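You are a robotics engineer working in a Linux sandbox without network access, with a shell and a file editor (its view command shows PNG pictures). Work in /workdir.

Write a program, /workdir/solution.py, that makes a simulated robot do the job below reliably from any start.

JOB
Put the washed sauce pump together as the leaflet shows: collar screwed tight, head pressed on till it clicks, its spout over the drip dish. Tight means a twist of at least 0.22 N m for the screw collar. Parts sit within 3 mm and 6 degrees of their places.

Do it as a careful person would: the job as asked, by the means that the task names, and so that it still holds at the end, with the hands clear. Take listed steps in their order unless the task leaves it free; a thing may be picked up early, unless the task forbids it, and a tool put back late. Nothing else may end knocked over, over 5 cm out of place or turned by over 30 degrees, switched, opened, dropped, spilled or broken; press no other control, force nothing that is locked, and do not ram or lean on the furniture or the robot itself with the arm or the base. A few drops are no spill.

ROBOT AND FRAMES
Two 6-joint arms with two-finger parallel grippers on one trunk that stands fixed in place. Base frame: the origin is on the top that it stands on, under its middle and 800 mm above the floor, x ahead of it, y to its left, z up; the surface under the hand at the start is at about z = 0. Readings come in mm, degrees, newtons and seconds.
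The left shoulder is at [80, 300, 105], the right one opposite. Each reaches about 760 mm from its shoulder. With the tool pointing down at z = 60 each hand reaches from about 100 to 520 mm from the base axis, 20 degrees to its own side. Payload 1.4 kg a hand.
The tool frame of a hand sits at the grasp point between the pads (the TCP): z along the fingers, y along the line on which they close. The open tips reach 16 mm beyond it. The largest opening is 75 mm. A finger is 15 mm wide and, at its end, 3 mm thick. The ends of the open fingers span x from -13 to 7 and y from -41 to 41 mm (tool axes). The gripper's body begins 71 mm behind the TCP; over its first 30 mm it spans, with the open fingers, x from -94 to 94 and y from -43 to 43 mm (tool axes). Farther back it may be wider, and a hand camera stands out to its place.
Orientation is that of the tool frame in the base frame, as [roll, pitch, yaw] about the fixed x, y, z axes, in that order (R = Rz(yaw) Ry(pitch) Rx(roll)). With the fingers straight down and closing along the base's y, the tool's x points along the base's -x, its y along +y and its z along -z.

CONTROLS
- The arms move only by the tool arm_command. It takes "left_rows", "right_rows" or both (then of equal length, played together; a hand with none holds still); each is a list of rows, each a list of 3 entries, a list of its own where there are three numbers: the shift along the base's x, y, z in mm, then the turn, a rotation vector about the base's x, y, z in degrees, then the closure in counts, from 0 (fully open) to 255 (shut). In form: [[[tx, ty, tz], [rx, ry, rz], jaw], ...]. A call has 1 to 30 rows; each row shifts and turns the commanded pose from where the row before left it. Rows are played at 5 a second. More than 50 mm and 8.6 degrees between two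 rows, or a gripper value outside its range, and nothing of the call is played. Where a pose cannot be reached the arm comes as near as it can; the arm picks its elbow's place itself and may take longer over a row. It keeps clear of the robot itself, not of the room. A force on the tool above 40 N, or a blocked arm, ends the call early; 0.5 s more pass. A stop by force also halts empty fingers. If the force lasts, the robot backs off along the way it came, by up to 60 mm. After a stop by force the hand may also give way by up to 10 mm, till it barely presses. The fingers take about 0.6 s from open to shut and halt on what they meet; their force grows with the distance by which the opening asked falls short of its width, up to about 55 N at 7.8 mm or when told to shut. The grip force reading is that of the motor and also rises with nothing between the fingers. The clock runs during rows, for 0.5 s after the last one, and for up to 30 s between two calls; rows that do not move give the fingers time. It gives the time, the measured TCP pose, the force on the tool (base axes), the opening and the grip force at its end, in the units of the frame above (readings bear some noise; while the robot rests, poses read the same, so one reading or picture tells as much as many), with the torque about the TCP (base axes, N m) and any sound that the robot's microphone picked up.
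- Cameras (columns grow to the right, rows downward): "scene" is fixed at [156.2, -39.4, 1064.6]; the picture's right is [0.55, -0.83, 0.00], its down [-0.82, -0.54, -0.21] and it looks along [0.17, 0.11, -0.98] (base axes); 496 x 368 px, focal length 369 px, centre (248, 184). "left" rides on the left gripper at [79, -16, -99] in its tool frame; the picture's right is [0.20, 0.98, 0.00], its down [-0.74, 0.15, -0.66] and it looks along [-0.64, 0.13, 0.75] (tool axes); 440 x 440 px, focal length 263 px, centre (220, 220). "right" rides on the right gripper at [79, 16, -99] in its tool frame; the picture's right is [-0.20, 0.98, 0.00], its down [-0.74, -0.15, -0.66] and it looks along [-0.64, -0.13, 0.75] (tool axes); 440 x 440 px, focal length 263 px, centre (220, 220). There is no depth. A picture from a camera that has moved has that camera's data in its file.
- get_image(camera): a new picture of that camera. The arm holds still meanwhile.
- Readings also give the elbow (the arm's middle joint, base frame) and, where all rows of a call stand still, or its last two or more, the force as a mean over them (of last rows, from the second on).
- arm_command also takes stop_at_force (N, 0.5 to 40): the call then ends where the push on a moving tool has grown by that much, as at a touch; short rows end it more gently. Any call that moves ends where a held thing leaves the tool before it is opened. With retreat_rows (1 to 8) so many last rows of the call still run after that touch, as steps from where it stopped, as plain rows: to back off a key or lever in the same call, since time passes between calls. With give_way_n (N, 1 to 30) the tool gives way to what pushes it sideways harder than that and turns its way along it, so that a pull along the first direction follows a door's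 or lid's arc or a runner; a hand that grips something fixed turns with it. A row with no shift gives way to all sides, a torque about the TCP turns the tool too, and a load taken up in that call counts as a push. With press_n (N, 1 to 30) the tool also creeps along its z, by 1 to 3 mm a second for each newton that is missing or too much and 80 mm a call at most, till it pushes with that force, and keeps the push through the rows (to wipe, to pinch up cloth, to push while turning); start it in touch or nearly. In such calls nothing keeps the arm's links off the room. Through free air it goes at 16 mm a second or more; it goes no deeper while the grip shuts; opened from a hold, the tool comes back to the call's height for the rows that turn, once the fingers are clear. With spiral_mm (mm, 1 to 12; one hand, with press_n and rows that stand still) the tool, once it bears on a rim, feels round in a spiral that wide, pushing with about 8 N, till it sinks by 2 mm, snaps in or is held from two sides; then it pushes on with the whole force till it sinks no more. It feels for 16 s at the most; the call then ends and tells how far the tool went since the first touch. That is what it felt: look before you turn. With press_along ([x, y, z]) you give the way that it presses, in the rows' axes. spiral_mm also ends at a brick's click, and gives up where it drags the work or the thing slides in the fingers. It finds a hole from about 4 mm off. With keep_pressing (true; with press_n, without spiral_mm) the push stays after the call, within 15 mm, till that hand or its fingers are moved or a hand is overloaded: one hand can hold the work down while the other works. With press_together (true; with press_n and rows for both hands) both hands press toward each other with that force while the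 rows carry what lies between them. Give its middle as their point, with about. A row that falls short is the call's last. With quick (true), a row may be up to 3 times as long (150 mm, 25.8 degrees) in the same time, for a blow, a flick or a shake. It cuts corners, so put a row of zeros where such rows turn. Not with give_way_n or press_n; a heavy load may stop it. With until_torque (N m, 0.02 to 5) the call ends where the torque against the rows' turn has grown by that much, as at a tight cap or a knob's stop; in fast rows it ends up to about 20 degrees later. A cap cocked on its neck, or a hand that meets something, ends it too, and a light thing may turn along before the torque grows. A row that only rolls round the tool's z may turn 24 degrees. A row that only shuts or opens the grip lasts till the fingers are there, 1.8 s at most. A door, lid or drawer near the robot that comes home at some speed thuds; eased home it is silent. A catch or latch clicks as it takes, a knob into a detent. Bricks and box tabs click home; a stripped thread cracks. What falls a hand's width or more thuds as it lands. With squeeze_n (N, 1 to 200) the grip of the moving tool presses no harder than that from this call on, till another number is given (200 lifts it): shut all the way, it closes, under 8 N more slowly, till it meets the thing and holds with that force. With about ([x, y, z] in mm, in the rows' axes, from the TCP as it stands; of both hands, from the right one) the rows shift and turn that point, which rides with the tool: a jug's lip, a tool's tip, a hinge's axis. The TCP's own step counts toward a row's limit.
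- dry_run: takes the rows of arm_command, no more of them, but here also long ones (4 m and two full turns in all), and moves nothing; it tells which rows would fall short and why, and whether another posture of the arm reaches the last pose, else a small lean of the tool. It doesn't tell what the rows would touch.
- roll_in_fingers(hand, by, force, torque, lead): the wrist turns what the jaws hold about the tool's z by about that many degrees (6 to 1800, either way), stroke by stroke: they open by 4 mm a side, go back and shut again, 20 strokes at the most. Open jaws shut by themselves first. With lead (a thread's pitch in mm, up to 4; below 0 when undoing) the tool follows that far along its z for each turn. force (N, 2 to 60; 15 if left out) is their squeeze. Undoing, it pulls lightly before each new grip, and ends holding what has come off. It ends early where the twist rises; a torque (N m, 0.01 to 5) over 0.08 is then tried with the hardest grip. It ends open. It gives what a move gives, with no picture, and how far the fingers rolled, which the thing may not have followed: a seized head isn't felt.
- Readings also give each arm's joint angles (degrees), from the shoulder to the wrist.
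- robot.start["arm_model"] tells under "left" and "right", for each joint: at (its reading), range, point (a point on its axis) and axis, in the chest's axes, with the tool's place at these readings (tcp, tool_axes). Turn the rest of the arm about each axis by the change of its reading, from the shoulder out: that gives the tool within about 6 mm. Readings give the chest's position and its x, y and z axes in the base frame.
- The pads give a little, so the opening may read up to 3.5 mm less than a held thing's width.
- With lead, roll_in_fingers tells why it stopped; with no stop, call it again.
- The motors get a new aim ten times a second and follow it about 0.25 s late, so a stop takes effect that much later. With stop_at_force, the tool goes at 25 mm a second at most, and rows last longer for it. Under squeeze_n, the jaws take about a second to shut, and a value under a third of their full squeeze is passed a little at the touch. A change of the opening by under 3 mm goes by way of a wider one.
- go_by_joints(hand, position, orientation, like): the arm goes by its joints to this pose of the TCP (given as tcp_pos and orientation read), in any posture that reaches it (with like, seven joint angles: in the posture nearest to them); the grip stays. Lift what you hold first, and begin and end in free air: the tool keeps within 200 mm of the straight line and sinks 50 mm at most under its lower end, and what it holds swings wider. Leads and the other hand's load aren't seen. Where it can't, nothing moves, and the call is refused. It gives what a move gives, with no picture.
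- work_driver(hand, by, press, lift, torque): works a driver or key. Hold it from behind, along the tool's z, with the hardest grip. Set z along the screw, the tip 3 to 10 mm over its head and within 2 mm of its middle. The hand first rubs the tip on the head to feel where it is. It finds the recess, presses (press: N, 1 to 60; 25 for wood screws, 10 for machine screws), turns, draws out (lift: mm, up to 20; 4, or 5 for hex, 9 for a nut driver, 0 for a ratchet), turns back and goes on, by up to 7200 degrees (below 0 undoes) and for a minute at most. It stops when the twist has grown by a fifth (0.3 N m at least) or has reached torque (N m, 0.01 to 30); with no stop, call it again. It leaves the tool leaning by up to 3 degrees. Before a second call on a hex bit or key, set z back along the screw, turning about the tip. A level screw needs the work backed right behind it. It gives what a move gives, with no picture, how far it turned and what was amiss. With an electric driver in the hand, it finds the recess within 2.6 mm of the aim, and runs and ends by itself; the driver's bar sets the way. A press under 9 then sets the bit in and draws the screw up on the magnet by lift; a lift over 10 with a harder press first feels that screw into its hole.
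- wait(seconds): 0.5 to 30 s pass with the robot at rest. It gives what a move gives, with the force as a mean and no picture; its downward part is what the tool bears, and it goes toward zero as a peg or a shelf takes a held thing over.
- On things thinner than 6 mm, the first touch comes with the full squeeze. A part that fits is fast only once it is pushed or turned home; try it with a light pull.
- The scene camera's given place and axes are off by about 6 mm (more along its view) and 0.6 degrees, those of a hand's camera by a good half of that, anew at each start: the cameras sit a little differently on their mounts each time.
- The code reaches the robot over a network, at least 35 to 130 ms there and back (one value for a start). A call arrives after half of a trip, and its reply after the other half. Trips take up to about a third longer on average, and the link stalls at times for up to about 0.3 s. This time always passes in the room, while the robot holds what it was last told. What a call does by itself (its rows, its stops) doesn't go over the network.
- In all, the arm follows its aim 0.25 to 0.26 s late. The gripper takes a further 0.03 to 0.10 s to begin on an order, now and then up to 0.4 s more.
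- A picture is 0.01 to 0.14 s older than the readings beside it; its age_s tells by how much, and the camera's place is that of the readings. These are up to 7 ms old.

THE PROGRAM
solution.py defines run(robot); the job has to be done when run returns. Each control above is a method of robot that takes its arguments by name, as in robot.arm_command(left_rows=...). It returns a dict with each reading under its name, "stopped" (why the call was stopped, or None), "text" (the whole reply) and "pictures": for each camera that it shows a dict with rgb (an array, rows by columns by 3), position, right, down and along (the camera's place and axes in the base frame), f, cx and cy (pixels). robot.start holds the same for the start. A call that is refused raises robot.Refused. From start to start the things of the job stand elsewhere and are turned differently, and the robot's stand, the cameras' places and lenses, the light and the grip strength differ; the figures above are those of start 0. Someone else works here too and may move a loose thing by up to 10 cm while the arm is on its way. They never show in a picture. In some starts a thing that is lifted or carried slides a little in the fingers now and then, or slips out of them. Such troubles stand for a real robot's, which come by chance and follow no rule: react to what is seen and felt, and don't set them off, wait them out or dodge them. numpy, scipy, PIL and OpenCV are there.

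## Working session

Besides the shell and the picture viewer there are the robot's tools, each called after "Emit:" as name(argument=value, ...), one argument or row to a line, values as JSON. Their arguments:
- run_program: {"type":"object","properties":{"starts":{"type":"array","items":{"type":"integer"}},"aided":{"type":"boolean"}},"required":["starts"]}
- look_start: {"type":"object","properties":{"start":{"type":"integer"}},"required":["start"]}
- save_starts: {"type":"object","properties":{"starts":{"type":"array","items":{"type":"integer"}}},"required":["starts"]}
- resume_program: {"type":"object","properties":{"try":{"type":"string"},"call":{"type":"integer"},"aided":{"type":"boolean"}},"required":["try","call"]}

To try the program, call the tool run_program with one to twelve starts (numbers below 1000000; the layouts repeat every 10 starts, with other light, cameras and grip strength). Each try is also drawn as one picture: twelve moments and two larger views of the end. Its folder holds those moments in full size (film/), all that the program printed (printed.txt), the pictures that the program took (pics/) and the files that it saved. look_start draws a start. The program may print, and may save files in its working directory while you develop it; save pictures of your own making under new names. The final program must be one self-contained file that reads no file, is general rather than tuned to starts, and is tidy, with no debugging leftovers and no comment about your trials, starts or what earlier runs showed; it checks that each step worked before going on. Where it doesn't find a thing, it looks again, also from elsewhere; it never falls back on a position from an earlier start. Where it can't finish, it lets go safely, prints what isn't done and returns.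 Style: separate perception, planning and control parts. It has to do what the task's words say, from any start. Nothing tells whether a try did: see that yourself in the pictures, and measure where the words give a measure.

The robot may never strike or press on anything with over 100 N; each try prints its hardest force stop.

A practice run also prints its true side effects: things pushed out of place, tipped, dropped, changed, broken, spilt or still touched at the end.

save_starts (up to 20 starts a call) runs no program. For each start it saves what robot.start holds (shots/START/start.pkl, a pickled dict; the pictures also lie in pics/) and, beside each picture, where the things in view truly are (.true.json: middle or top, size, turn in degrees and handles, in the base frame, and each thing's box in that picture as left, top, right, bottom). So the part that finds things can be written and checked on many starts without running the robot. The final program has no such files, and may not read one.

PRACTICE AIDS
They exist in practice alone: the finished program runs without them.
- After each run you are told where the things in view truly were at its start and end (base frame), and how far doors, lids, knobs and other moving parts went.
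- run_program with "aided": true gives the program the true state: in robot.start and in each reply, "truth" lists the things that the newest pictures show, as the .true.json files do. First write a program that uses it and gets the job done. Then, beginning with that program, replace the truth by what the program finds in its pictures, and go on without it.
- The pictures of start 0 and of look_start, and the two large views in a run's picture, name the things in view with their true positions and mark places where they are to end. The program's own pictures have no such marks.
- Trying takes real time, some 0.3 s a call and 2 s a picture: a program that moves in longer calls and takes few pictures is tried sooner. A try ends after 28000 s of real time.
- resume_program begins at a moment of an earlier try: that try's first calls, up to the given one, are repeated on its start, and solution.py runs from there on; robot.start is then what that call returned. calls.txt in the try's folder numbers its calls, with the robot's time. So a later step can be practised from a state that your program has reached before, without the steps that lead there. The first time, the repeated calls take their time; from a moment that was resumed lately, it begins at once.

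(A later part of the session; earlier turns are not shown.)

```bash
cd /workdir/dev; cat src/60_plan.py
```

```text
# =====================================================================================
# Planning: room to move, grasps, views and routes
# =====================================================================================

class NoWay(Trouble):
    """The arm cannot get there."""


@lru_cache(maxsize=None)
def hand_balls(gap):
    """Balls (x, y, z, radius) around the gripper and its camera; all but the fingertips have some slack."""
    finger = [(x, 1.5, 14.5, 1.8) for x in (-10, -2.5, 5)] + [(x, 2.5, 4, 2.5) for x in (-15, -5, 5)] + \
        [(x, 4, -10, 5) for x in (-23, -10, 3)] + [(x, 7, -25, 9) for x in (-33, -16, 0)] + \
        [(x, 11, -45, 14) for x in (-46, -24, -2)]
    balls = [(x, side * (gap / 2 + y), z, r) for x, y, z, r in finger for side in (1, -1)]
    balls += [(x, y, -84, 27) for x in (-72, -40, -6) for y in (-40, 0, 40)]
    balls += [(-44, 0, z, 44) for z in (-125, -166, -200)]
    return np.array(balls + [(82, 14, -104, 24), (82, -14, -104, 24), (45, 0, -112, 24)])


def arm_balls(hand, q, gap):
    """Centres and radii of balls around an arm, for any number of postures."""
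    points, axes, tool = chain(hand, q)
    shoulder, elbow, wrist, hub = (points[..., j, :] for j in range(1, 5))
    bracket = elbow + 55 * unit(np.cross(wrist - elbow, axes[..., 2, :]))
    links = [bracket + t * (wrist - bracket) for t in (0, 0.25, 0.5, 0.75, 1)]
    links += [0.4 * shoulder + 0.6 * elbow, elbow, hub, hub + 70 * axes[..., 4, :]]
    balls = hand_balls(round(gap))
    return np.concatenate([tool(balls[:, :3]), np.stack(links, -2)], -2), np.r_[balls[:, 3], [50] * len(links)]


MOUNTS = Shape().drum(45, 0, 1100, (30, 0)).drum(72, 0, 150, ARM_BASE["left"][:2]).drum(72, 0, 150, ARM_BASE["right"][:2])
LEAFLET = Shape().box(400, 620, -100, 330, (200, 0))
LEFT_BORDER = Shape().box(900, 400, -100, 1000, (330, 520)).drum(42, 0, 60, (-50, 255)).box(290, 60, 0, 32, (165, 248))


class Room:
    """All that one arm has to keep clear of, as things stand now or with the other arm parked."""

    def __init__(self, belief, hand, without=(), parked=False):
        self.hand, self.belief = hand, belief
        board = belief.pose("board").p
        self.obstacles = [(MOUNTS, Pose()), (RISER, Pose(board)), (LEFT_BORDER, Pose(board)),
                          (LEAFLET, Pose((board[0] + 215, board[1] - 50, CLOTH_Z), spin(1, rad(15))))]
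        self.obstacles += [(SHAPES[name], belief.pose(name)) for name in belief.things()
                           if name not in without and belief.root(name) != hand]
        self.load = [belief.value[name](SHAPES[name].cloud) for name in belief.things()
                     if name not in without and belief.parent[name] == hand]
        other = other_hand(hand)
        centres, radii = arm_balls(other, PARKED[other] if parked else belief.joints[other], belief.gaps[other])
        self.other = centres[radii > 12], radii[radii > 12] + 15

    def distance(self, points, radii):
        """For each ball, its least distance to anything."""
        least = points[..., 2].copy()
        for shape, pose in self.obstacles:
            local = pose.local(points)
            near = norm(local - shape.middle, axis=-1) - shape.extent - radii < 40
            if near.any():
                least[near] = np.minimum(least[near], shape.distance(local[near]))
        apart = cdist(points.reshape(-1, 3), self.other[0]) - self.other[1]
        return np.minimum(least, apart.min(1).reshape(least.shape)) - radii

    def distances(self, q, gap, floor=-np.inf):
        """How far the balls of the arm and its load stay from everything in these true postures, and above a floor."""
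        points, radii = arm_balls(self.hand, q, gap)
        for cloud in self.load:
            points = np.concatenate([points, forward(self.hand, q)(cloud)], -2)
            radii = np.r_[radii, np.zeros(len(cloud))]
        shoulder, elbow = np.moveaxis(chain(self.hand, q)[0][..., 1:3, None, :], -3, 0)
        out, along = points - shoulder, unit(elbow - shoulder)
        upper_arm = norm(out - along * (out * along).sum(-1, keepdims=True).clip(0, LINKS[1, 2]), axis=-1) - 52
        apart = np.minimum(self.distance(points, radii), np.where(radii < 30, upper_arm - radii, np.inf))
        return np.concatenate([apart, points[..., 2] - radii - floor], -1)

    def clearance(self, q, gap, floor):
        return self.distances(q, gap, floor).min(-1)

    def merit(self, stages, slant=0.3):
        """Rates candidates that each pass through some stages of (tool poses, gap). Unfit ones get -inf.

        The line on which the fingers close may slant by so much.
        """
        postures, margins = zip(*(inverse(self.hand, tool) for tool, _ in stages))
        margin = np.degrees(np.min(margins, 0))
        fit = (margin > 1) & (np.abs(np.array(postures) - postures[0]).max((0, -1)) < rad(50))
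        fit &= (np.abs(stages[0][0].R[..., 2, 1]) <= slant) & (wrist_reach(self.hand, np.array(postures)).min(0) > 55)
        tips, body = np.full(margin.shape, 3.0), np.full(margin.shape, 12.0)
        for q, (_, gap) in zip(postures, stages):
            if fit.any():
                distances = self.distances(q[fit], gap)
                tips[fit] = np.minimum(tips[fit], distances[:, :FINGERTIP_BALLS].min(1))
                body[fit] = np.minimum(body[fit], distances[:, FINGERTIP_BALLS:].min(1))
                fit &= np.minimum(tips, body) > -3
        merit = np.interp(margin, (1, 4, 14), (-3, 1, 3.5)) + np.interp(tips, (-3, 0.5, 3), (-7, 0, 1)) + \
            np.interp(body, (-3, 0.5, 12), (-7, 0, 3))
        return np.where(fit, merit, -np.inf)

    def route(self, goal, gap, floor):
        """Postures (as read) by which the arm gets to `goal` above the loose things, with as much room as there is."""
        error = self.belief.value[self.hand][OFFSET]
        ends = np.array([self.belief.joints[self.hand], goal])
        at_ends, tips = self.distances(ends + error, gap, floor), forward(self.hand, ends).p
        for seed, (room, growth) in enumerate(((20, 0.2), (14, 0.1), (9, 0.04), (5, 0))):
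            def free(q):
                away = cdist(forward(self.hand, q).p, tips) + 100 * cdist(q, ends)
                needed = np.minimum(room, (at_ends - 2 + growth * away[..., None]).min(1))
                return (self.distances(q + error, gap, floor) >= needed).all(1) & (wrist_reach(self.hand, q) > 50)

            path = connect(ends, self.waypoints(ends, seed), free)
            if path:
                return path
        raise NoWay(f"the {self.hand} arm finds no free way")

    def waypoints(self, ends, seed):
        """Postures above and behind both ends, and random ones in between."""
        random, tools = np.random.default_rng(seed), forward(self.hand, ends)
        near = [inverse(self.hand, tools.moved(up * UP - back * tools.axis))[0]
                for up, back in ((30, 0), (60, 0), (100, 0), (20, 40), (60, 60))]
        between = ends[0] + np.outer(random.uniform(-0.2, 1.2, 600).clip(0, 1), ends[1] - ends[0])
        scatter = random.standard_normal((600, 6)) * random.uniform(0.05, 0.5, (600, 1))
        nodes = np.vstack([*near, PARKED[self.hand], between + scatter])
        return nodes[(np.minimum(nodes - JOINT_LOW, JOINT_HIGH - nodes) > rad(3)).all(1)]


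def connect(ends, nodes, free):
    """The cheapest chain of straight, free joint moves from one end to the other; None if there is none."""
    def passable(a, b):
        return free(np.linspace(a, b, 3 + int(np.abs(a - b).max() / rad(1.5)))).all()

    if passable(*ends):
        return [ends[1]]
    nodes = np.vstack([ends, nodes[free(nodes)][:90]])
    cost, checked = cdist(nodes * JOINT_EFFORT, nodes * JOINT_EFFORT) ** 1.2 + 0.15, set()
    for _ in range(300):
        before = dijkstra(cost, indices=1, return_predecessors=True)[1]
        if before[0] < 0:
            break
        path = [0]
        while path[-1] != 1:
            path.append(before[path[-1]])
        for a, b in zip(path, path[1:]):
            if (a, b) not in checked and not passable(nodes[a], nodes[b]):
                cost[a, b] = cost[b, a] = 0
                break
            checked.add((a, b))
        else:
            return list(nodes[path[1:]])
    return None


FINGERTIP_BALLS = 18
TRAVEL_Z, SURVEY_Z = 85.0, 150.0
JOINT_EFFORT = np.array([1, 1, 1, 0.6, 0.6, 0.3])
PARKED = {"left": inverse("left", Pose((275, 305, 385), tool_axes(0, rad(-62))))[0],
          "right": inverse("right", Pose((255, -400, 290), tool_axes(rad(-20), rad(-42))))[0]}


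def other_hand(hand):
    return HANDS[hand == "left"]


@dataclass(frozen=True)
class Grip:
    """A way to hold a part: across `width` at `height` on the z axis of a frame in it, `bite` beyond the TCP.

    The pads lay the part's axes named in `squares` parallel to them; `across` limits the headings by their cosine.
    """
    width: float
    height: float
    bite: float
    bonus: float = 0.0
    squares: tuple = (2,)
    across: tuple = (0.0, 1.0)
    pad_x: float = -3.0
    frame: Pose = Pose()

    @property
    def point(self):
        return self.frame(self.height * UP)

    @property
    def opening(self):
        return min(self.width + 22, FULL_OPENING)


@dataclass(frozen=True)
class Part:
    """Where a part belongs on its base. It first meets something `entry` above that seat and is let go `drop` above."""
    base: str
    seat: tuple
    entry: float
    drop: float
    symmetry: int
    grips: tuple
    over_stem: bool = False


ROUND = 36
PARTS = {
    "dish": Part("stand", (*POCKET_AT, 7.5), 7, 0, 2,
                 (Grip(68.7, 19.5, 7, 1, (1, 2), (0, 0.01)), Grip(68.7, 19.5, 10, 0, (1, 2), (0, 0.01)),
                  Grip(48.5, 19.5, 7, 1, (0, 2), (0.999, 1)))),
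    "lid": Part("stand", (*PAN_AT, 90), 10, 0, 2, (Grip(38.8, 23, 8, 1), Grip(38.8, 24, 10))),
    "barrel": Part("lid", (0, 0, -56), 85, 14, ROUND, (Grip(37.3, 86.5, 6, 1, ()), Grip(27.3, 68, 6))),
    "ball": Part("barrel", (0, 0, 4), 84, 85, ROUND,
                 (Grip(14, 7, 11, 1, (), pad_x=-1), Grip(14, 7, 12, 0, (), pad_x=1))),
    "spring": Part("barrel", (0, 0, 20), 68, 53, ROUND, (Grip(18.4, 31, 6, 1), Grip(18.4, 32, 10))),
    "piston": Part("barrel", (0, 0, 60), 28, 0, ROUND, (Grip(10, 62, 4, 1), Grip(10, 62, 11))),
    "collar": Part("lid", (0, 0, 26), 39, 0, ROUND, (Grip(52.3, 12, 6, 1), Grip(52.3, 12, 9)), True),
    "head": Part("stand", (*PAN_AT, 152), 13, 0, 1,
                 (Grip(39, 27.5, 4, 1, (), (0, 0.7)), Grip(39, 27.5, 4, 0, (), (0.7, 1))), True),
}
PASSING_GRIPS = {"dish": (Grip(68.7, 9, 7, 0, (1, 2), (0, 0.01)), Grip(48.5, 9, 7, 1, (0, 2), (0.999, 1))),
                 "collar": (Grip(52.3, 8, 6),),
                 "head": tuple(Grip(9.7, 44, bite, 13 - bite, (1,), frame=Pose(21 * UP, spin(0, np.pi / 2)))
                               for bite in (12, 13))}
COLLAR_TIGHT_Z, HEAD_CATCH, HEAD_DEPTH = 17.5, 6.0, 16.5
HEADINGS = rad(np.arange(ROUND) * 360 / ROUND)
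LEANS = rad([-165, -150, -130, -115, -100, -90, -80, -70, -60, -50, -43, -36, -30, -24, -17, -10, 0, 10, 20, 35, 45, 55,
             65, 80, 95, 110, 120, 130, 150, 165, 180])
HOVER, STAND_OFF, BACK_OFF, LIFT = 7.0, 55.0, 35.0, 45.0


def seat_error(belief, name):
    """How a part lies against its seat: its shift, its tilt, and its turn from the nearest way that fits."""
    part = PARTS[name]
    pose = (belief.pose(part.base) @ Pose(part.seat)).inv() @ belief.pose(name)
    turn = 0.0 if part.symmetry == ROUND else wrap(pose.yaw, 2 * np.pi / part.symmetry)
    return pose.p, np.arccos(min(pose.axis[2], 1)), turn


@dataclass
class Grasp:
    merit: float = -np.inf
    hand: str = None
    grip: Grip = None
    tool: Pose = None


def grasp_poses(grip):
    """Tool poses in the part's frame, by lean and heading."""
    R = tool_axes(HEADINGS[None], LEANS[:, None])
    return grip.frame @ Pose(grip.height * UP - R @ (grip.pad_x, 0, grip.bite), R)


@lru_cache(maxsize=None)
def grasp_merits(name, grip):
    """Rates the grasps on the part alone: only the pads may touch it, and the spout should not block the view."""
    balls = hand_balls(round(grip.width + 3))
    fit = (SHAPES[name].distance(grasp_poses(grip)(balls[:, :3])) - balls[:, 3]).min(-1) > -0.5
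    fit &= (grip.across[0] <= np.abs(np.cos(HEADINGS))) & (np.abs(np.cos(HEADINGS)) <= grip.across[1])
    merits = np.where(fit, grip.bonus - np.minimum(4 * (LEANS[:, None] - rad(-10)) ** 2, 3), -np.inf)
    if name == "head" and grip in PARTS[name].grips:
        eyes = grasp_poses(grip)(MOUNT["left"].p * (1, 0, 1))
        merits -= 3 * (np.abs(np.arctan2(eyes[..., 0], -eyes[..., 1])) < rad(27))
    return merits


def backed(tool, distance):
    return tool.moved(-distance * tool.axis)


def sunk(point):
    """How much lower than on the cloth a part lies that is gripped at this point."""
    return max(CLOTH_Z + 5 - point[2], 0)


def pick_merits(room, pose, grip):
    """Rates the grasps on a part that lies at `pose`, by lean and heading."""
    tools, lower = pose @ grasp_poses(grip), sunk(pose(grip.point))
    stages = [(backed(tools, d), grip.opening) for d in (0, 15, 35, STAND_OFF + lower)]
    stages += [(tools.moved(h * UP), grip.width) for h in (LIFT / 2, LIFT + lower)]
    return room.merit(stages) - 30 * tools.R[..., 2, 1] ** 2


def place_merits(room, grip, tools, axis, entry, drop):
    """Rates tool poses that have the part on its seat."""
    last = tools.moved(drop * axis)
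    stages = [(tools.moved(h * axis), grip.width) for h in (drop, (drop + entry) / 2, entry + HOVER + 12)]
    return room.merit(stages + [(backed(last, d), grip.opening) for d in (0, 15, BACK_OFF)])


def seat_merits(room, name, grip):
    """Rates the grasps by how well they let the part be put on its seat."""
    part = PARTS[name]
    seat = room.belief.pose(part.base) @ Pose(part.seat)
    merits = place_merits(room, grip, seat @ grasp_poses(grip), seat.axis, part.entry, part.drop)
    return np.max([np.roll(merits, shift, 1) for shift in range(0, ROUND, ROUND // part.symmetry)], 0)


def best_grasp(name, merits):
    """The best grasp on a part, given ratings of the room that the arm has, by (hand, grip)."""
    merits = {(hand, grip): merit + grasp_merits(name, grip) for (hand, grip), merit in merits.items()}
    hand, grip = max(merits, key=lambda key: merits[key].max())
    choice = np.unravel_index(merits[hand, grip].argmax(), merits[hand, grip].shape)
    return Grasp(merits[hand, grip][choice], hand, grip, grasp_poses(grip)[choice])


def surface_under(belief, points):
    """The height of the board or the cloth under each set of points; NaN across an edge."""
    board = belief.pose("board")
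    beyond = np.abs(board.local(points)[..., :2]).max(-1) - BOARD_SIZE / 2
    on_cloth = (beyond > 2) & (points[..., 0] > board.p[0] - 125) & (np.abs(points[..., 1] - board.p[1]) < 300)
    return np.select([(beyond < -2).all(-1), on_cloth.all(-1)], [BOARD_Z, CLOTH_Z], np.nan)


def footprint(cloud):
    """Points round and all over the ground that a thing covers."""
    hull = ConvexHull(cloud[:, :2])
    rim = cloud[hull.vertices, :2]
    rim = np.vstack([np.linspace(a, b, 1 + int(norm(b - a) / 12), endpoint=False)
                     for a, b in zip(rim, np.roll(rim, 1, 0))])
    grid = np.mgrid[-96:97:12, -96:97:12].reshape(2, -1).T
    inside = (grid @ hull.equations[:, :2].T + hull.equations[:, 2]).max(1) < -4
    return np.pad(np.vstack([rim, grid[inside]]), ((0, 0), (0, 1)))


def free_spots(belief, name, attitude, count):
    """Some well-spread places between the arms to set the part down, each with the turns that fit there."""
    room, board, spots = Room(belief, "left", [name], parked=True), belief.pose("board").p, []
    cloud = Pose(np.zeros((ROUND, 3)), spin(2, HEADINGS))(footprint(attitude(SHAPES[name].cloud)))
    sizes = np.zeros(cloud.shape[1])
    for x in np.arange(-110, 170, 15):
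        for y in np.arange(-250, 130, 15):
            points = cloud + (board[0] + x, board[1] + y, 0)
            heights = surface_under(belief, points)
            if np.isfinite(heights).any():
                z = np.nanmax(heights)
                low, middle, high = (room.distance(points + (BOARD_Z + h) * UP, sizes).min(1) for h in (6, 18, 40))
                clear = (heights == z) & (low > 5.5) & (middle > 12) & (high > 15)
                if clear.any():
                    spot = standing(board[0] + x, board[1] + y, z)
                    spots.append((norm(spot.p[:2] - (330, 20)) - 2 * clear.sum() - 3 * high[clear].mean(), spot, clear))
    chosen = []
    for _, spot, clear in sorted(spots, key=lambda entry: entry[0]):
        if all(norm(spot.p - other.p) > 35 for other, _ in chosen):
            chosen.append((spot, clear))
    return chosen[:count]


def stopovers(belief, name):
    """Poses in which the part may be set down, each with the turns about its own axis that fit."""
    found = free_spots(belief, name, Pose(), 14)
    if belief.pose(name).axis[2] < 0.7 and name in ("barrel", "spring", "piston"):
        for spot, clear in free_spots(belief, name, FALLEN[name][0], 4):
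            found += [(spot @ Pose(R=spin(2, heading)) @ FALLEN[name][0], np.ones(ROUND, bool))
                      for heading in HEADINGS[::3][clear[::3]]]
    return found


def fresh_pick_merits(rooms, name, grips, failed):
    """Rates the grasps on a loose part by (hand, grip), lower where they are like ones that failed."""
    picking = {(hand, grip): pick_merits(room, room.belief.pose(name), grip)
               for hand, room in rooms.items() for grip in grips}
    for grasp in failed:
        shun(picking, grasp, (0.5, 2.5))
    return picking


def shun(merits, grasp, penalties):
    """Lowers the ratings of a hand's grasps: by the first penalty if unlike the given one, up to the second."""
    for hand, grip in merits:
        likeness = (grasp_poses(grip).R * grasp.tool.R).sum((-1, -2))
        merits[hand, grip] -= (hand == grasp.hand) * np.interp(likeness, (2.3, 3), penalties)


def plan_transfer(belief, name, failed):
    """A grasp that takes the part to its seat, or to the other hand, or to a spot (also returned) on the way."""
    rooms = {hand: Room(belief, hand, [name], parked=True) for hand in HANDS}
    picking = fresh_pick_merits(rooms, name, PARTS[name].grips, failed)
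    ways = list(picking)
    seating = {way: seat_merits(rooms[way[0]], name, way[1]) for way in ways}
    best = best_grasp(name, {way: picking[way] + seating[way] for way in ways})
    if best.merit > 8:
        return best, None
    if belief.pose(name).axis[2] < 0.7 and name in PASSING_GRIPS:
        with suppress(NoWay):
            return plan_passing(belief, name, fresh_pick_merits(rooms, name, PASSING_GRIPS[name], failed)), None
    merit, goal = best.merit + 3, None
    for spot, clear in stopovers(belief, name):
        there = {way: pick_merits(rooms[way[0]], spot, way[1]) for way in ways}
        for turn in np.flatnonzero(clear):
            first, second = (best_grasp(name, {way: other[way] + np.roll(there[way], -turn, 1) for way in ways})
                             for other in (picking, seating))
            both = min(first.merit + 3, second.merit) + 0.1 * (first.merit + second.merit - 26)
            if both > merit:
                merit, best, goal = both, first, spot @ Pose(R=spin(2, HEADINGS[turn]))
    if not np.isfinite(best.merit):
        raise Trouble(f"neither hand can take the {name} to its place")
    return best, goal


def hands_apart(tools, gap, other_tool, other_gap):
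    """For each tool pose, how far that hand stays from another one."""
    balls, others = hand_balls(round(gap)), hand_balls(round(other_gap))
    centres = tools(balls[:, :3])
    apart = (cdist(centres.reshape(-1, 3), other_tool(others[:, :3])) - others[:, 3]).min(1)
    return (apart.reshape(centres.shape[:-1]) - balls[:, 3]).min(-1)


def plan_meeting(belief, name, held):
    """A pose in the air where the other hand can take over a part that is held by this grasp, and how it does."""
    taker, random = other_hand(held.hand), np.random.default_rng(0)
    rooms = {hand: Room(belief, hand, [name], parked=True) for hand in HANDS}
    places = Pose(random.uniform((240, -130, 150), (420, 170, 280), (12000, 3)),
                  Rotation.from_quat(random.standard_normal((12000, 4))).as_matrix())
    leaving = [(backed(held.tool, d), held.grip.width + 24) for d in (0, 15, BACK_OFF)]
    giving = rooms[held.hand].merit([(places @ tool, gap) for tool, gap in leaving], 1) - places.p[:, 2] / 80
    places, giving = places[giving > 3], giving[giving > 3]
    taking = {}
    for grip in PARTS[name].grips:
        tools = grasp_poses(grip)
        apart = np.min([hands_apart(backed(tools, d), grip.opening, held.tool, held.grip.width) for d in (0, 20, 45)] +
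                       [hands_apart(tools, grip.width, *stage) for stage in leaving], 0)
        onward = np.maximum(seat_merits(rooms[taker], name, grip), np.where(np.abs(LEANS) < rad(37), -4, -20)[:, None])
        taking[taker, grip] = np.where(apart > 3, onward + np.interp(apart, (3, 20), (0, 5)), -np.inf)
    own, sizes = arm_balls(held.hand, inverse(held.hand, places @ held.tool)[0], held.grip.width)
    best = (-np.inf,)
    for _ in range(25 if len(giving) else 0):
        grasp = best_grasp(name, taking)
        shun(taking, grasp, (0, 1.5))
        tools = places @ grasp.tool
        merits = rooms[taker].merit([(backed(tools, d), grasp.grip.opening) for d in (0, STAND_OFF)], 1)
        other, radii = arm_balls(taker, inverse(taker, tools)[0], grasp.grip.opening)
        links = norm(own[:, sizes > 40, None] - other[:, None, radii > 40], axis=-1).min((1, 2))
        merits += giving + grasp.merit + np.interp(links, (110, 170), (-20, 0))
        best = max(best, (merits.max(), places[merits.argmax()], grasp), key=lambda entry: entry[0])
    if best[0] < 0:
        raise NoWay(f"the hands cannot pass the {name} between them")
    return best[1:]


def plan_passing(belief, name, picking):
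    """A grasp on an overturned part from which the other hand can take it over the right way up."""
    for _ in range(8):
        grasp = best_grasp(name, picking)
        shun(picking, grasp, (0.5, 4))
        if np.isfinite(grasp.merit):
            with suppress(NoWay):
                plan_meeting(belief, name, grasp)
                return grasp
    raise NoWay(f"the {name} cannot be turned over")


def plan_rest(belief, name, hand, grip):
    """A free spot on which a hand can set down the part that it holds."""
    room, best = Room(belief, hand, [name], parked=True), (-np.inf, None)
    for spot, clear in stopovers(belief, name):
        poses = spot @ Pose(np.zeros((clear.sum(), 3)), spin(2, HEADINGS[clear]))
        merits = place_merits(room, grip, poses @ belief.value[name].inv(), UP, 6, 0)
        best = max(best, (merits.max(), poses[merits.argmax()]), key=lambda entry: entry[0])
    if best[1] is None:
        raise NoWay(f"there is no room to set the {name} down")
    return best[1]


def plan_strokes(belief, grip):
    """Hand, lean and the first and last heading (in the lid's frame) of the longest stroke round the collar."""
    tools = belief.pose("lid") @ Pose(belief.value["collar"].p) @ grasp_poses(grip)
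    best = (0,)
    for hand in HANDS:
        merits = Room(belief, hand, ["collar"], parked=True).merit(
            [(tools, FULL_OPENING), (tools.moved(-4 * UP), FULL_OPENING), (backed(tools, BACK_OFF), FULL_OPENING)])
        q = inverse(hand, tools)[0]
        for least in (3, 0, -4):
            fit = (merits > least) & (np.abs(q - np.roll(q, 1, 1)).max(-1) < rad(25))
            for i, j in np.argwhere(fit):
                steps = np.roll(fit[i], -j)[:15].cumprod().sum() - 1
                if steps > 2:
                    best = max(best, (20 + 2 * least + steps - 6 * abs(LEANS[i]), hand, LEANS[i],
                                      HEADINGS[j] + HEADINGS[steps], HEADINGS[j]))
    if len(best) == 1:
        raise Trouble("neither hand can turn the collar")
    return best[1:]


def view_poses(hand, targets, distances, random):
    """Random tool poses whose camera has the targets in the free part of its picture."""
    count = len(targets)
    R = tool_axes(random.uniform(-np.pi, np.pi, count), random.uniform(rad(-60), rad(50), count)) @ \
        spin(0, random.normal(0, 0.2, count))
    sight = unit(np.c_[random.uniform(-0.3, 0.3, count), random.uniform(-0.5, -0.25, count), np.ones(count)])
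    away = -(R @ MOUNT[hand].R @ sight[..., None])[..., 0]
    tools = Pose(targets + distances[:, None] * away - R @ MOUNT[hand].p, R)
    q, margin = inverse(hand, tools)
    fit = (margin > rad(7)) & (wrist_reach(hand, q) > 70)
    return tools[fit], q[fit], away[fit], distances[fit]


def plan_view(belief, hand, name, target, prefer, keep_off=()):
    """Readings at which the hand's camera sees a thing at `target`. `prefer` rates the directions to look from."""
    random, count, room = np.random.default_rng(2), 30000, Room(belief, hand)
    screens = [(shape, at) for shape, at, _ in belief.blockers(hand, name)
               if shape.distance(at.local(target)) > 3 and norm(at.p - belief.pose(hand).p) > 1]
    tools, q, away, distance = view_poses(hand, np.tile(target, (count, 1)), random.uniform(130, 400, count), random)
    merit = prefer(away) - distance / 100 - 0.3 * norm((q - belief.joints[hand]) * JOINT_EFFORT, axis=1)
    eyes = target + distance[:, None] * away
    for batch in np.array_split(np.argsort(-merit), 1 + len(merit) // 300):
        for i in batch[room.clearance(q[batch], FULL_OPENING, TRAVEL_Z) > 22]:
            points, radii = arm_balls(hand, q[i], FULL_OPENING)
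            if all((cdist(points, centres) - radii[:, None] - sizes).min() > 35 for centres, sizes in keep_off) and \
                    not any(shape.hides(at.local(target[None]), at.local(eyes[i]), 1.0)[0] for shape, at in screens):
                return belief.readings_for(hand, tools[i])
    raise NoWay(f"the {hand} camera has no view of that")


def plan_survey(belief, hands, cells, count, floor, distances, seed):
    """Postures, as (hand, readings), from which the cameras together see the cells best."""
    random, views = np.random.default_rng(seed), []
    screens = [(shape, at) for shape, at, _ in belief.blockers("scene") if shape in (SHAPES["stand"], RISER)]
    for hand in hands:
        tools, q, _, _ = view_poses(hand, random.choice(cells, 9000), random.uniform(*distances, 9000), random)
        for i in np.flatnonzero(Room(belief, hand, parked=True).clearance(q[:900], FULL_OPENING, floor) > 25):
            camera = tools[i] @ MOUNT[hand]
            local, rays = camera.local(cells), camera.p - cells
            x, y = local[:, :2].T / np.maximum(local[:, 2], 1)
            free = (np.abs(x) < 0.78) & (y > -0.78) & ((y < -0.2) | ((np.abs(x) < 0.2) & (y < 0.35)))
            for shape, pose in screens:
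                free &= ~shape.hides(pose.local(cells), pose.local(camera.p), 0)
            nearness = np.exp(-(norm(rays, axis=1) / (1.25 * distances[1])) ** 2)
            views.append((hand, q[i], free * np.maximum(unit(rays)[:, 2], 0) ** 1.5 * nearness))
    need, chosen = np.ones(len(cells)), []
    for _ in range(count if views else 0):
        hand, q, quality = max(views, key=lambda view: view[2] @ need)
        need = need * (1 - quality) ** 2.5
        chosen.append((hand, q))
        views = [view for view in views if view[0] != hand or np.abs(view[1] - q).max() > rad(25)] or views
    return chosen
```

```bash
cd /workdir/dev; cat src/70_control.py src/40_belief.py
```

```text
# =====================================================================================
# Control: rows for the arms
# =====================================================================================

STICTION = rad([0.33, 0.5, -0.55, 0.5, 0.35, 0.33])
SETTLING = np.outer([0.8, -0.65, 0.5, -0.4, 0.3, -0.2, 0.1, 0], rad([0.7, 1, -1, 1, 1, 1]))
STIFFNESS = np.array([80.0, 80, 80, 10, 10, 10])


class Stopped(Trouble):
    """The robot ended a move early."""


def eased(count):
    """Shares of the way for about `count` rows that start and end gently."""
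    steps = np.r_[0.5, np.ones(max(int(np.ceil(count - 1.2)), 0)), 0.5, 0.2]
    return np.cumsum(steps) / steps.sum()


def trembling(postures):
    """The postures with a small tremor, which keeps the joints from sticking."""
    postures = np.vstack([postures, postures[-1], postures[-1], postures[-1]])
    sizes = 0.7 * (-1.0) ** np.arange(len(postures))
    sizes[-2:] *= (0.8, 0)
    return postures + np.outer(sizes, STICTION)


class Arms:
    """Moves the arms and keeps the belief's readings up to date."""

    def __init__(self, robot, belief):
        self.robot, self.belief, self.reply = robot, belief, robot.start
        self.aim, self.opening = copy.deepcopy(belief.joints), dict.fromkeys(HANDS, FULL_OPENING)
        self.last_moved, self.sounds = HANDS[0], ""

    def command(self, hand, rows, **options):
        """Sends one call. Gives the reason if it ends early."""
        try:
            reply = self.robot.arm_command(**{hand + "_rows": rows}, **options)
        except self.robot.Refused as refusal:
            return str(refusal)
        self.reply, self.last_moved = reply, hand
        self.sounds += str(reply.get("heard") or "")
        self.belief.read({hand: read_joints(reply, hand) for hand in HANDS},
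                         {hand: reply[hand + "_finger_gap"] for hand in HANDS})
        return reply["stopped"] or next((reply[key] for key in reply if "out of reach" in key), None)

    def shoot(self, camera):
        data = self.robot.get_image(camera=camera)["pictures"][camera]
        return Shot(camera, data, dict(self.belief.joints), dict(self.belief.gaps))

    def play(self, hand, postures, openings=None, **options):
        """Sends the postures as rows. Raises Stopped if the robot ends them early."""
        poses = forward(hand, np.vstack([self.aim[hand], postures]))
        openings = np.broadcast_to(self.opening[hand] if openings is None else openings, len(postures))
        steps = [poses[i + 1].twist_from(poses[i]) for i in range(len(postures))]
        if any(norm(step[:3]) > 49.5 or norm(step[3:]) > rad(8.55) for step in steps):
            raise NoWay(f"the {hand} arm cannot move that way")
        rows = [[step[:3].tolist(), np.degrees(step[3:]).tolist(), round(255 * (1 - opening / FULL_OPENING))]
                for step, opening in zip(steps, openings)]
        self.opening[hand] = float(openings[-1])
        for first in range(0, len(rows), 30):
            reason = self.command(hand, rows[first:first + 30], **options)
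            if reason:
                self.rest(hand)
                raise Stopped(reason)
        self.aim[hand] = np.array(postures[-1])

    def rest(self, hand):
        """Takes the posture that the arm has come to as the one that it was told."""
        self.aim[hand] = self.belief.joints[hand].copy()

    def settle(self, hand, postures, share=1.0):
        """Plays the postures and ends with a fading shake, which frees the joints.

        So much of what they are then still off is taken as lasting, and made up for from then on.
        """
        self.play(hand, np.vstack([postures, postures[-1] + SETTLING]))
        self.aim[hand] += share * (self.belief.joints[hand] - self.aim[hand])

    def travel(self, hand, goal, opening=None, floor=TRAVEL_Z):
        """Goes to the readings `goal` by a free way."""
        postures = [self.aim[hand]]
        for q in Room(self.belief, hand).route(goal, max(self.belief.gaps[hand], opening or 0), floor):
            poses = forward(hand, np.linspace(postures[-1], q, 11))
            steps = np.array([poses[i + 1].twist_from(poses[i]) for i in range(10)])
            count = 10 * max(norm(steps[:, :3], axis=1).max() / 36, norm(steps[:, 3:], axis=1).max() / rad(8),
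                             np.abs(q - postures[-1]).max() / rad(80))
            postures += list(postures[-1] + np.outer(eased(count), q - postures[-1]))
        self.play(hand, np.array(postures[1:] + [goal]), opening)

    def line(self, hand, tool, step):
        """Postures along the straight way to a true tool pose."""
        start = forward(hand, self.aim[hand])
        twist = forward(hand, self.belief.readings_for(hand, tool)).twist_from(start)
        shares = eased(max(norm(twist[:3]) / step, norm(twist[3:]) / rad(min(step, 6))))
        postures, margins = inverse(hand, Pose(start.p + np.outer(shares, twist[:3]),
                                               exp(np.outer(shares, twist[3:])) @ start.R))
        if margins.min() < rad(-2):
            raise NoWay(f"the {hand} hand cannot reach there")
        return postures

    def steer(self, hand, tool, share=1.0):
        """Goes straight to a pose in free air, as exactly as may be."""
        self.settle(hand, self.line(hand, tool, 10.0), share)

    def creep(self, hand, tool, step=2.5):
        """Goes slowly and straight, near things or in touch with them."""
        self.play(hand, trembling(self.line(hand, tool, step)))

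    def correct(self, hand, tool):
        """Creeps on by most of what the tool is still off a pose; the rest of that is chance."""
        self.creep(hand, self.told(hand).moved(0.65 * (tool.p - self.belief.pose(hand).p)))

    def turn(self, hand, postures, torque):
        """Plays postures that turn something. Tells whether it came to resist with that torque (N m)."""
        try:
            self.play(hand, postures, until_torque=torque)
        except Stopped as stop:
            if "torque" not in str(stop):
                raise
            return True
        return False

    def exerted(self, hand, point):
        """The force (N) of the hand as measured, and its torque (N m) about a point."""
        force, torque = (-np.array(self.reply[f"{hand}_wrist_{what}"]) for what in ("force", "torque"))
        return force, torque + np.cross(self.belief.pose(hand).p - point, force) / 1000

    def ease(self, hand, goal):
        """Takes the aim gently to other joint angles, while the hand holds on to something fixed."""
        start = self.aim[hand]
        step = forward(hand, goal).twist_from(forward(hand, start))
        shares = eased(max(norm(step[:3]) / 12, norm(step[3:]) / rad(3), 3))
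        self.play(hand, np.vstack([trembling(start + np.outer(shares, goal - start)), goal, goal]))

    def bear(self, hand, point, force, torque=(0, 0, 0)):
        """Pushes and twists at a point of something fixed: the soft joints are aimed on by what is still missing.

        Across the wanted directions, where much of the reading is friction, only half of that is made up for.
        """
        force, torque = ((missing + unit(wanted) * (unit(wanted) @ missing)) / 2 for wanted, missing in
                         zip(np.array([force, torque]), np.subtract((force, torque), self.exerted(hand, point))))
        points, axes, tool = chain(hand, self.belief.joints[hand])
        levers = np.cross(axes, tool(self.belief.pose(hand).local(point)) - points) / 1000
        self.ease(hand, self.aim[hand] + (levers @ force + axes @ torque) / STIFFNESS)

    def relax(self, hand):
        """Stops pushing and twisting."""
        self.ease(hand, self.belief.joints[hand])

    def told(self, hand):
        """The true tool pose that the arm is aiming at."""
        return self.belief.tool(hand, self.aim[hand])[0]

    def jaws(self, hand, *openings):
        self.play(hand, np.tile(self.aim[hand], (len(openings), 1)), np.clip(openings, 0, FULL_OPENING))

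    def let_go(self, hand):
        """Opens the fingers gently and draws them back."""
        self.jaws(hand, *(self.belief.gaps[hand] + np.array([-1, 3, 7, 12, 24, 24])))
        self.steer(hand, backed(self.belief.pose(hand), BACK_OFF))

    def park(self, hand, floor=TRAVEL_Z):
        if np.abs(self.aim[hand] - PARKED[hand]).max() > rad(3):
            self.travel(hand, PARKED[hand], floor=floor)

    def rise(self, hand):
        """Leaves the start pose upward, before anything is known of what lies around."""
        tool = forward(hand, self.aim[hand])
        high = inverse(hand, Pose(tool.p + 90 * UP, tool.R @ spin(1, rad(-20))))[0]
        self.play(hand, np.vstack([a + np.outer(eased(9), b - a)
                                   for a, b in ((self.aim[hand], high), (high, PARKED[hand]))]))


# =====================================================================================
# Perception: one Kalman filter for the arms' errors, the cameras and the things
# =====================================================================================

OFFSET, SAG, WANDER, BASE, TIP = (slice(6 * i, 6 * i + 6) for i in range(5))
WANDER_SIZE = rad([0.15, 0.12, 0.12, 0.15, 0.15, 0.15])
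ARM_USUAL = np.r_[np.zeros(6), rad([0, 0.05, 0.08, 0.22, 0.75, 0]), np.zeros(9), rad([0, -0.7, 0]), 0, 0, -1, 0, 0, 0]
ARM_DOUBT = np.r_[rad([1.3, 1.1, 1.2, 2.5, 2.0, 3.0]), rad([0.01, 0.05, 0.1, 0.25, 0.4, 0.3]), WANDER_SIZE,
                  [2.0] * 3, rad([0.25, 0.35, 0.2]), [0.7] * 3, rad([0.2] * 3)]


class Belief:
    """A tree of frames with their joint uncertainty. A hand's frame is its true tool pose."""

    def __init__(self, joints, scene_camera):
        self.joints, self.gaps = dict(joints), dict.fromkeys(HANDS, FULL_OPENING)
        self.value, self.slot, self.parent, self.P = {}, {}, {}, np.zeros((0, 0))
        for hand in HANDS:
            self.put(hand, ARM_USUAL.copy(), np.diag(ARM_DOUBT ** 2))
            self.put(hand + " camera", MOUNT[hand], spread(2.7, 0.3), hand)
        self.put("scene camera", scene_camera, spread((6, 6, 10), 0.65))

    def put(self, name, value, covariance, parent=None):
        """Sets a frame anew, relative to its parent."""
        if name not in self.slot:
            self.slot[name] = slice(len(self.P), len(self.P) + len(covariance))
            self.P = np.pad(self.P, (0, len(covariance)))
        slot = self.slot[name]
        self.P[slot], self.P[:, slot] = 0, 0
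        self.P[slot, slot] = covariance
        self.value[name], self.parent[name] = value, parent

    def drop(self, name):
        self.value.pop(name, None)

    def things(self):
        return [name for name in SHAPES if name in self.value and self.root(name) in self.value]

    def root(self, name):
        """The hand that carries a frame, else the thing that it rests on in the end."""
        return name if self.parent[name] is None else self.root(self.parent[name])

    def tool(self, hand, q):
        """The true tool pose at these readings, and how it depends on the arm's errors."""
        errors = self.value[hand]
        load = gravity_torques(*chain(hand, q))
        points, axes, tool = chain(hand, q + errors[OFFSET] + errors[SAG] * load + errors[WANDER])
        by_joint = np.vstack([np.cross(axes, tool.p - points).T, axes.T])
        J = np.hstack([by_joint, by_joint * load, by_joint, carry_twist(tool.p - ARM_BASE[hand]),
                       np.kron(np.eye(2), tool.R)])
        return tool.nudged(J[:, BASE] @ errors[BASE] + J[:, TIP] @ errors[TIP]), J

    def frame(self, name):
        """A frame's pose, and its twist for a change of the state."""
        if name is None:
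            return Pose(), np.zeros((6, len(self.P)))
        above, J = self.frame(self.parent[name])
        if name in HANDS:
            pose, J[:, self.slot[name]] = self.tool(name, self.joints[name])
            return pose, J
        pose = above @ self.value[name]
        J = carry_twist(pose.p - above.p) @ J
        J[:, self.slot[name]] += np.kron(np.eye(2), above.R)
        return pose, J

    def pose(self, name):
        return self.frame(name)[0]

    def relative(self, name, other):
        """Both poses, and the twist of the first against the second for a change of the state."""
        (pose, J), (base, J_base) = self.frame(name), self.frame(other)
        return pose, base, J - carry_twist(pose.p - base.p) @ J_base

    def doubt(self, name, other, point=(0, 0, 0)):
        """The covariance of a point of one frame against another frame."""
        pose, _, J = self.relative(name, other)
        J = carry_twist(pose.R @ point) @ J
        return J @ self.P @ J.T

    def readings_for(self, hand, tool):
        """The joint readings at which the tool truly has this pose."""
        q = inverse(hand, tool)[0]
        for _ in range(4):
            q = inverse(hand, forward(hand, q).nudged(tool.twist_from(self.tool(hand, q)[0])))[0]
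        return q

    def learn(self, J, information, pull):
        PJ = self.P @ J.T
        gain = PJ @ np.linalg.inv(np.eye(len(J)) + information @ J @ PJ)
        change = gain @ pull
        self.P -= gain @ information @ PJ.T
        self.P = (self.P + self.P.T) / 2
        for name, value in self.value.items():
            step = change[self.slot[name]]
            self.value[name] = value.nudged(step) if isinstance(value, Pose) else value + step

    def measure(self, J, errors, deviations):
        weights = 1 / np.asarray(deviations, float) ** 2
        self.learn(np.atleast_2d(J), np.diag(weights), weights * errors)

    def loosen(self, name, covariance, point=(0, 0, 0)):
        """Allows for a thing having moved about one of its points."""
        A = carry_twist(-self.value[name].R @ point)
        self.P[self.slot[name], self.slot[name]] += A @ covariance @ A.T

    def attach(self, name, parent):
        """From now on the frame moves with that parent."""
        pose, above, J = self.relative(name, parent)
        F = np.eye(len(self.P))
        F[self.slot[name]] = np.kron(np.eye(2), above.R.T) @ J
        self.P = F @ self.P @ F.T
        self.value[name], self.parent[name] = above.inv() @ pose, parent

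    def clasp(self, name, hand, point, squared):
        """The pads have centred a point of the thing between them, and laid the `squared` axes of it parallel."""
        self.attach(name, hand)
        self.loosen(name, spread((0.6, 3, 0.4), (3, 1, 3) if squared else 1), point)
        held, J = self.value[name], np.zeros((6, len(self.P)))
        J[:, self.slot[name]] = carry_twist(held.R @ point)
        self.measure(J[1], -held(point)[1], [0.35])
        for axis in squared:
            direction = self.value[name].R[:, axis]
            self.measure(np.cross(direction, (0, 1, 0)) @ J[3:], -direction[1], [rad(0.7)])

    def arm_moved(self, hand, q):
        """New readings: the part of the joints' error that wanders fades with the way gone."""
        way = np.abs(q - self.joints[hand])
        kept = np.exp(-way.max() / rad(60) - np.minimum(way / rad(6), 0.25))
        slots = np.arange(len(self.P))[self.slot[hand]][WANDER]
        self.value[hand][WANDER] *= kept
        self.P[slots] *= kept[:, None]
        self.P[:, slots] *= kept
        self.P[slots, slots] += (1 - kept ** 2) * WANDER_SIZE ** 2
        self.joints[hand] = q

    def read(self, joints, gaps):
        for hand in HANDS:
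            self.arm_moved(hand, joints[hand])
        self.gaps = dict(gaps)

    def blockers(self, camera, but=None):
        """All that can hide something from a camera, each with a margin for its doubt."""
        found = [(SHAPES[name], self.pose(name), -0.4) for name in self.things() if name != but]
        found.append((RISER, Pose(self.pose("board").p), -4.0))
        for hand in HANDS:
            found.append((gripper_shape(round(self.gaps[hand])), self.pose(hand), 1.0 if hand == camera else 5.0))
            if hand != camera:
                found += [(LINK_SHAPE, pose, 0.0) for pose in link_poses(hand, self.joints[hand])]
        return found

    def see_fingers(self, picture):
        hand = picture.camera
        tool, camera, J = self.relative(hand, hand + " camera")
        held = [(SHAPES[name], self.pose(name), 1.5) for name in self.things() if self.root(name) == hand]
        outline = Outline(picture, camera, finger_outline(self.gaps[hand]), tool, held)
        if len(outline) > 20:
            match = fit_outlines([outline], J @ self.P @ J.T)
            if match.support > 0.6:
                self.learn(J, match.information / 2, match.pull / 2)

    def see_board_roughly(self, picture):
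        """Updates loosely from a picture of the board's blue alone. Gives the number of edge points that fit."""
        pose, camera, J = self.relative("board", picture.camera + " camera")
        outline = Outline(picture, camera, BOARD_PLATE, pose, self.blockers(picture.camera, "board"))
        if len(outline) < 40:
            return 0
        match = fit_outlines([outline], J @ self.P @ J.T, 1.5)
        if match.support < 0.3 or match.pinned < 6:
            return 0
        self.learn(J, match.information / 20, match.pull / 20)
        return match.support * match.count

    def matches(self, picture, names, *doubts):
        """How the things, moved as one with the first, fit the picture under each of the state's covariances.

        Gives nothing if too little of them is in view.
        """
        pose, camera, J = self.relative(names[0], picture.camera + " camera")
        shown = [name for name in names if picture.inside(camera.local(self.pose(name)(SHAPES[name].middle)), -150)]
        outlines = [Outline(picture, camera, SHAPES[name], self.pose(name), self.blockers(picture.camera, name), pose.p)
                    for name in shown]
        if sum(map(len, outlines)) < 12:
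            return []
        choices = [[outline for outline in outlines if len(outline)]]
        if names[0] in CLOSE_UPS and norm(pose.p - camera.p) < 200:
            blockers = self.blockers(picture.camera, names[0])
            choices = [[Outline(picture, camera, shape, pose, blockers)] for shape in CLOSE_UPS[names[0]]]
        return [max((fit_outlines(outlines, J @ P @ J.T) for outlines in choices), key=lambda match: match.support)
                for P in doubts]

    def follow(self, picture, name, upset):
        """Takes it that a thing has been upset, with all that rests on it, if the picture clearly speaks for that."""
        upset_belief = copy.deepcopy(self)
        upset_belief.loosen(name, *upset)
        names = [name] + [thing for thing in self.things() if thing != name and self.root(thing) == name]
        with suppress(ValueError):
            match, rival = self.matches(picture, names, self.P, upset_belief.P)
            if rival.surpasses(max(match.support + 0.1, 0.6)) and rival.pinned > 2.5:
                self.P = upset_belief.P
                self.learn(self.relative(name, picture.camera + " camera")[2], rival.information / 4, rival.pull / 4)

    def see(self, picture, name):
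        """Updates from how a thing lies in the picture, near where it is thought to be.

        Gives the match, False if the thing is not there, and None if too little of it is in view to tell.
        """
        for match in self.matches(picture, [name], self.P):
            if not match.surpasses(0.5):
                return False
            if match.pinned > 2.5:
                self.learn(self.relative(name, picture.camera + " camera")[2], match.information, match.pull)
                return match
        return None

    def see_stem(self, picture):
        """Updates from the two sides of the seated piston's stem, faint as they are."""
        for match in self.matches(picture, ["piston"], self.P):
            if match.surpasses(0.38):
                self.learn(self.relative("piston", picture.camera + " camera")[2], match.information, match.pull)

    def look(self, picture, upsets=None):
        """Updates from a picture, the big things first. `upsets` tells how some of them may have been moved."""
        for name, upset in (upsets or {}).items():
            self.follow(picture, name, upset)
        return {name: self.see(picture, name) for name in sorted(self.things(), key=lambda name: -SHAPES[name].extent)}


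LINK_SHAPE = Shape().drum(48, -30, 280)


def link_poses(hand, q):
    """Frames along the upper arm and the forearm."""
    points = chain(hand, q)[0]
    return [Pose(a, swing(UP, unit(b - a))) for a, b in ((points[1], points[2]), (points[2], points[4]))]
```

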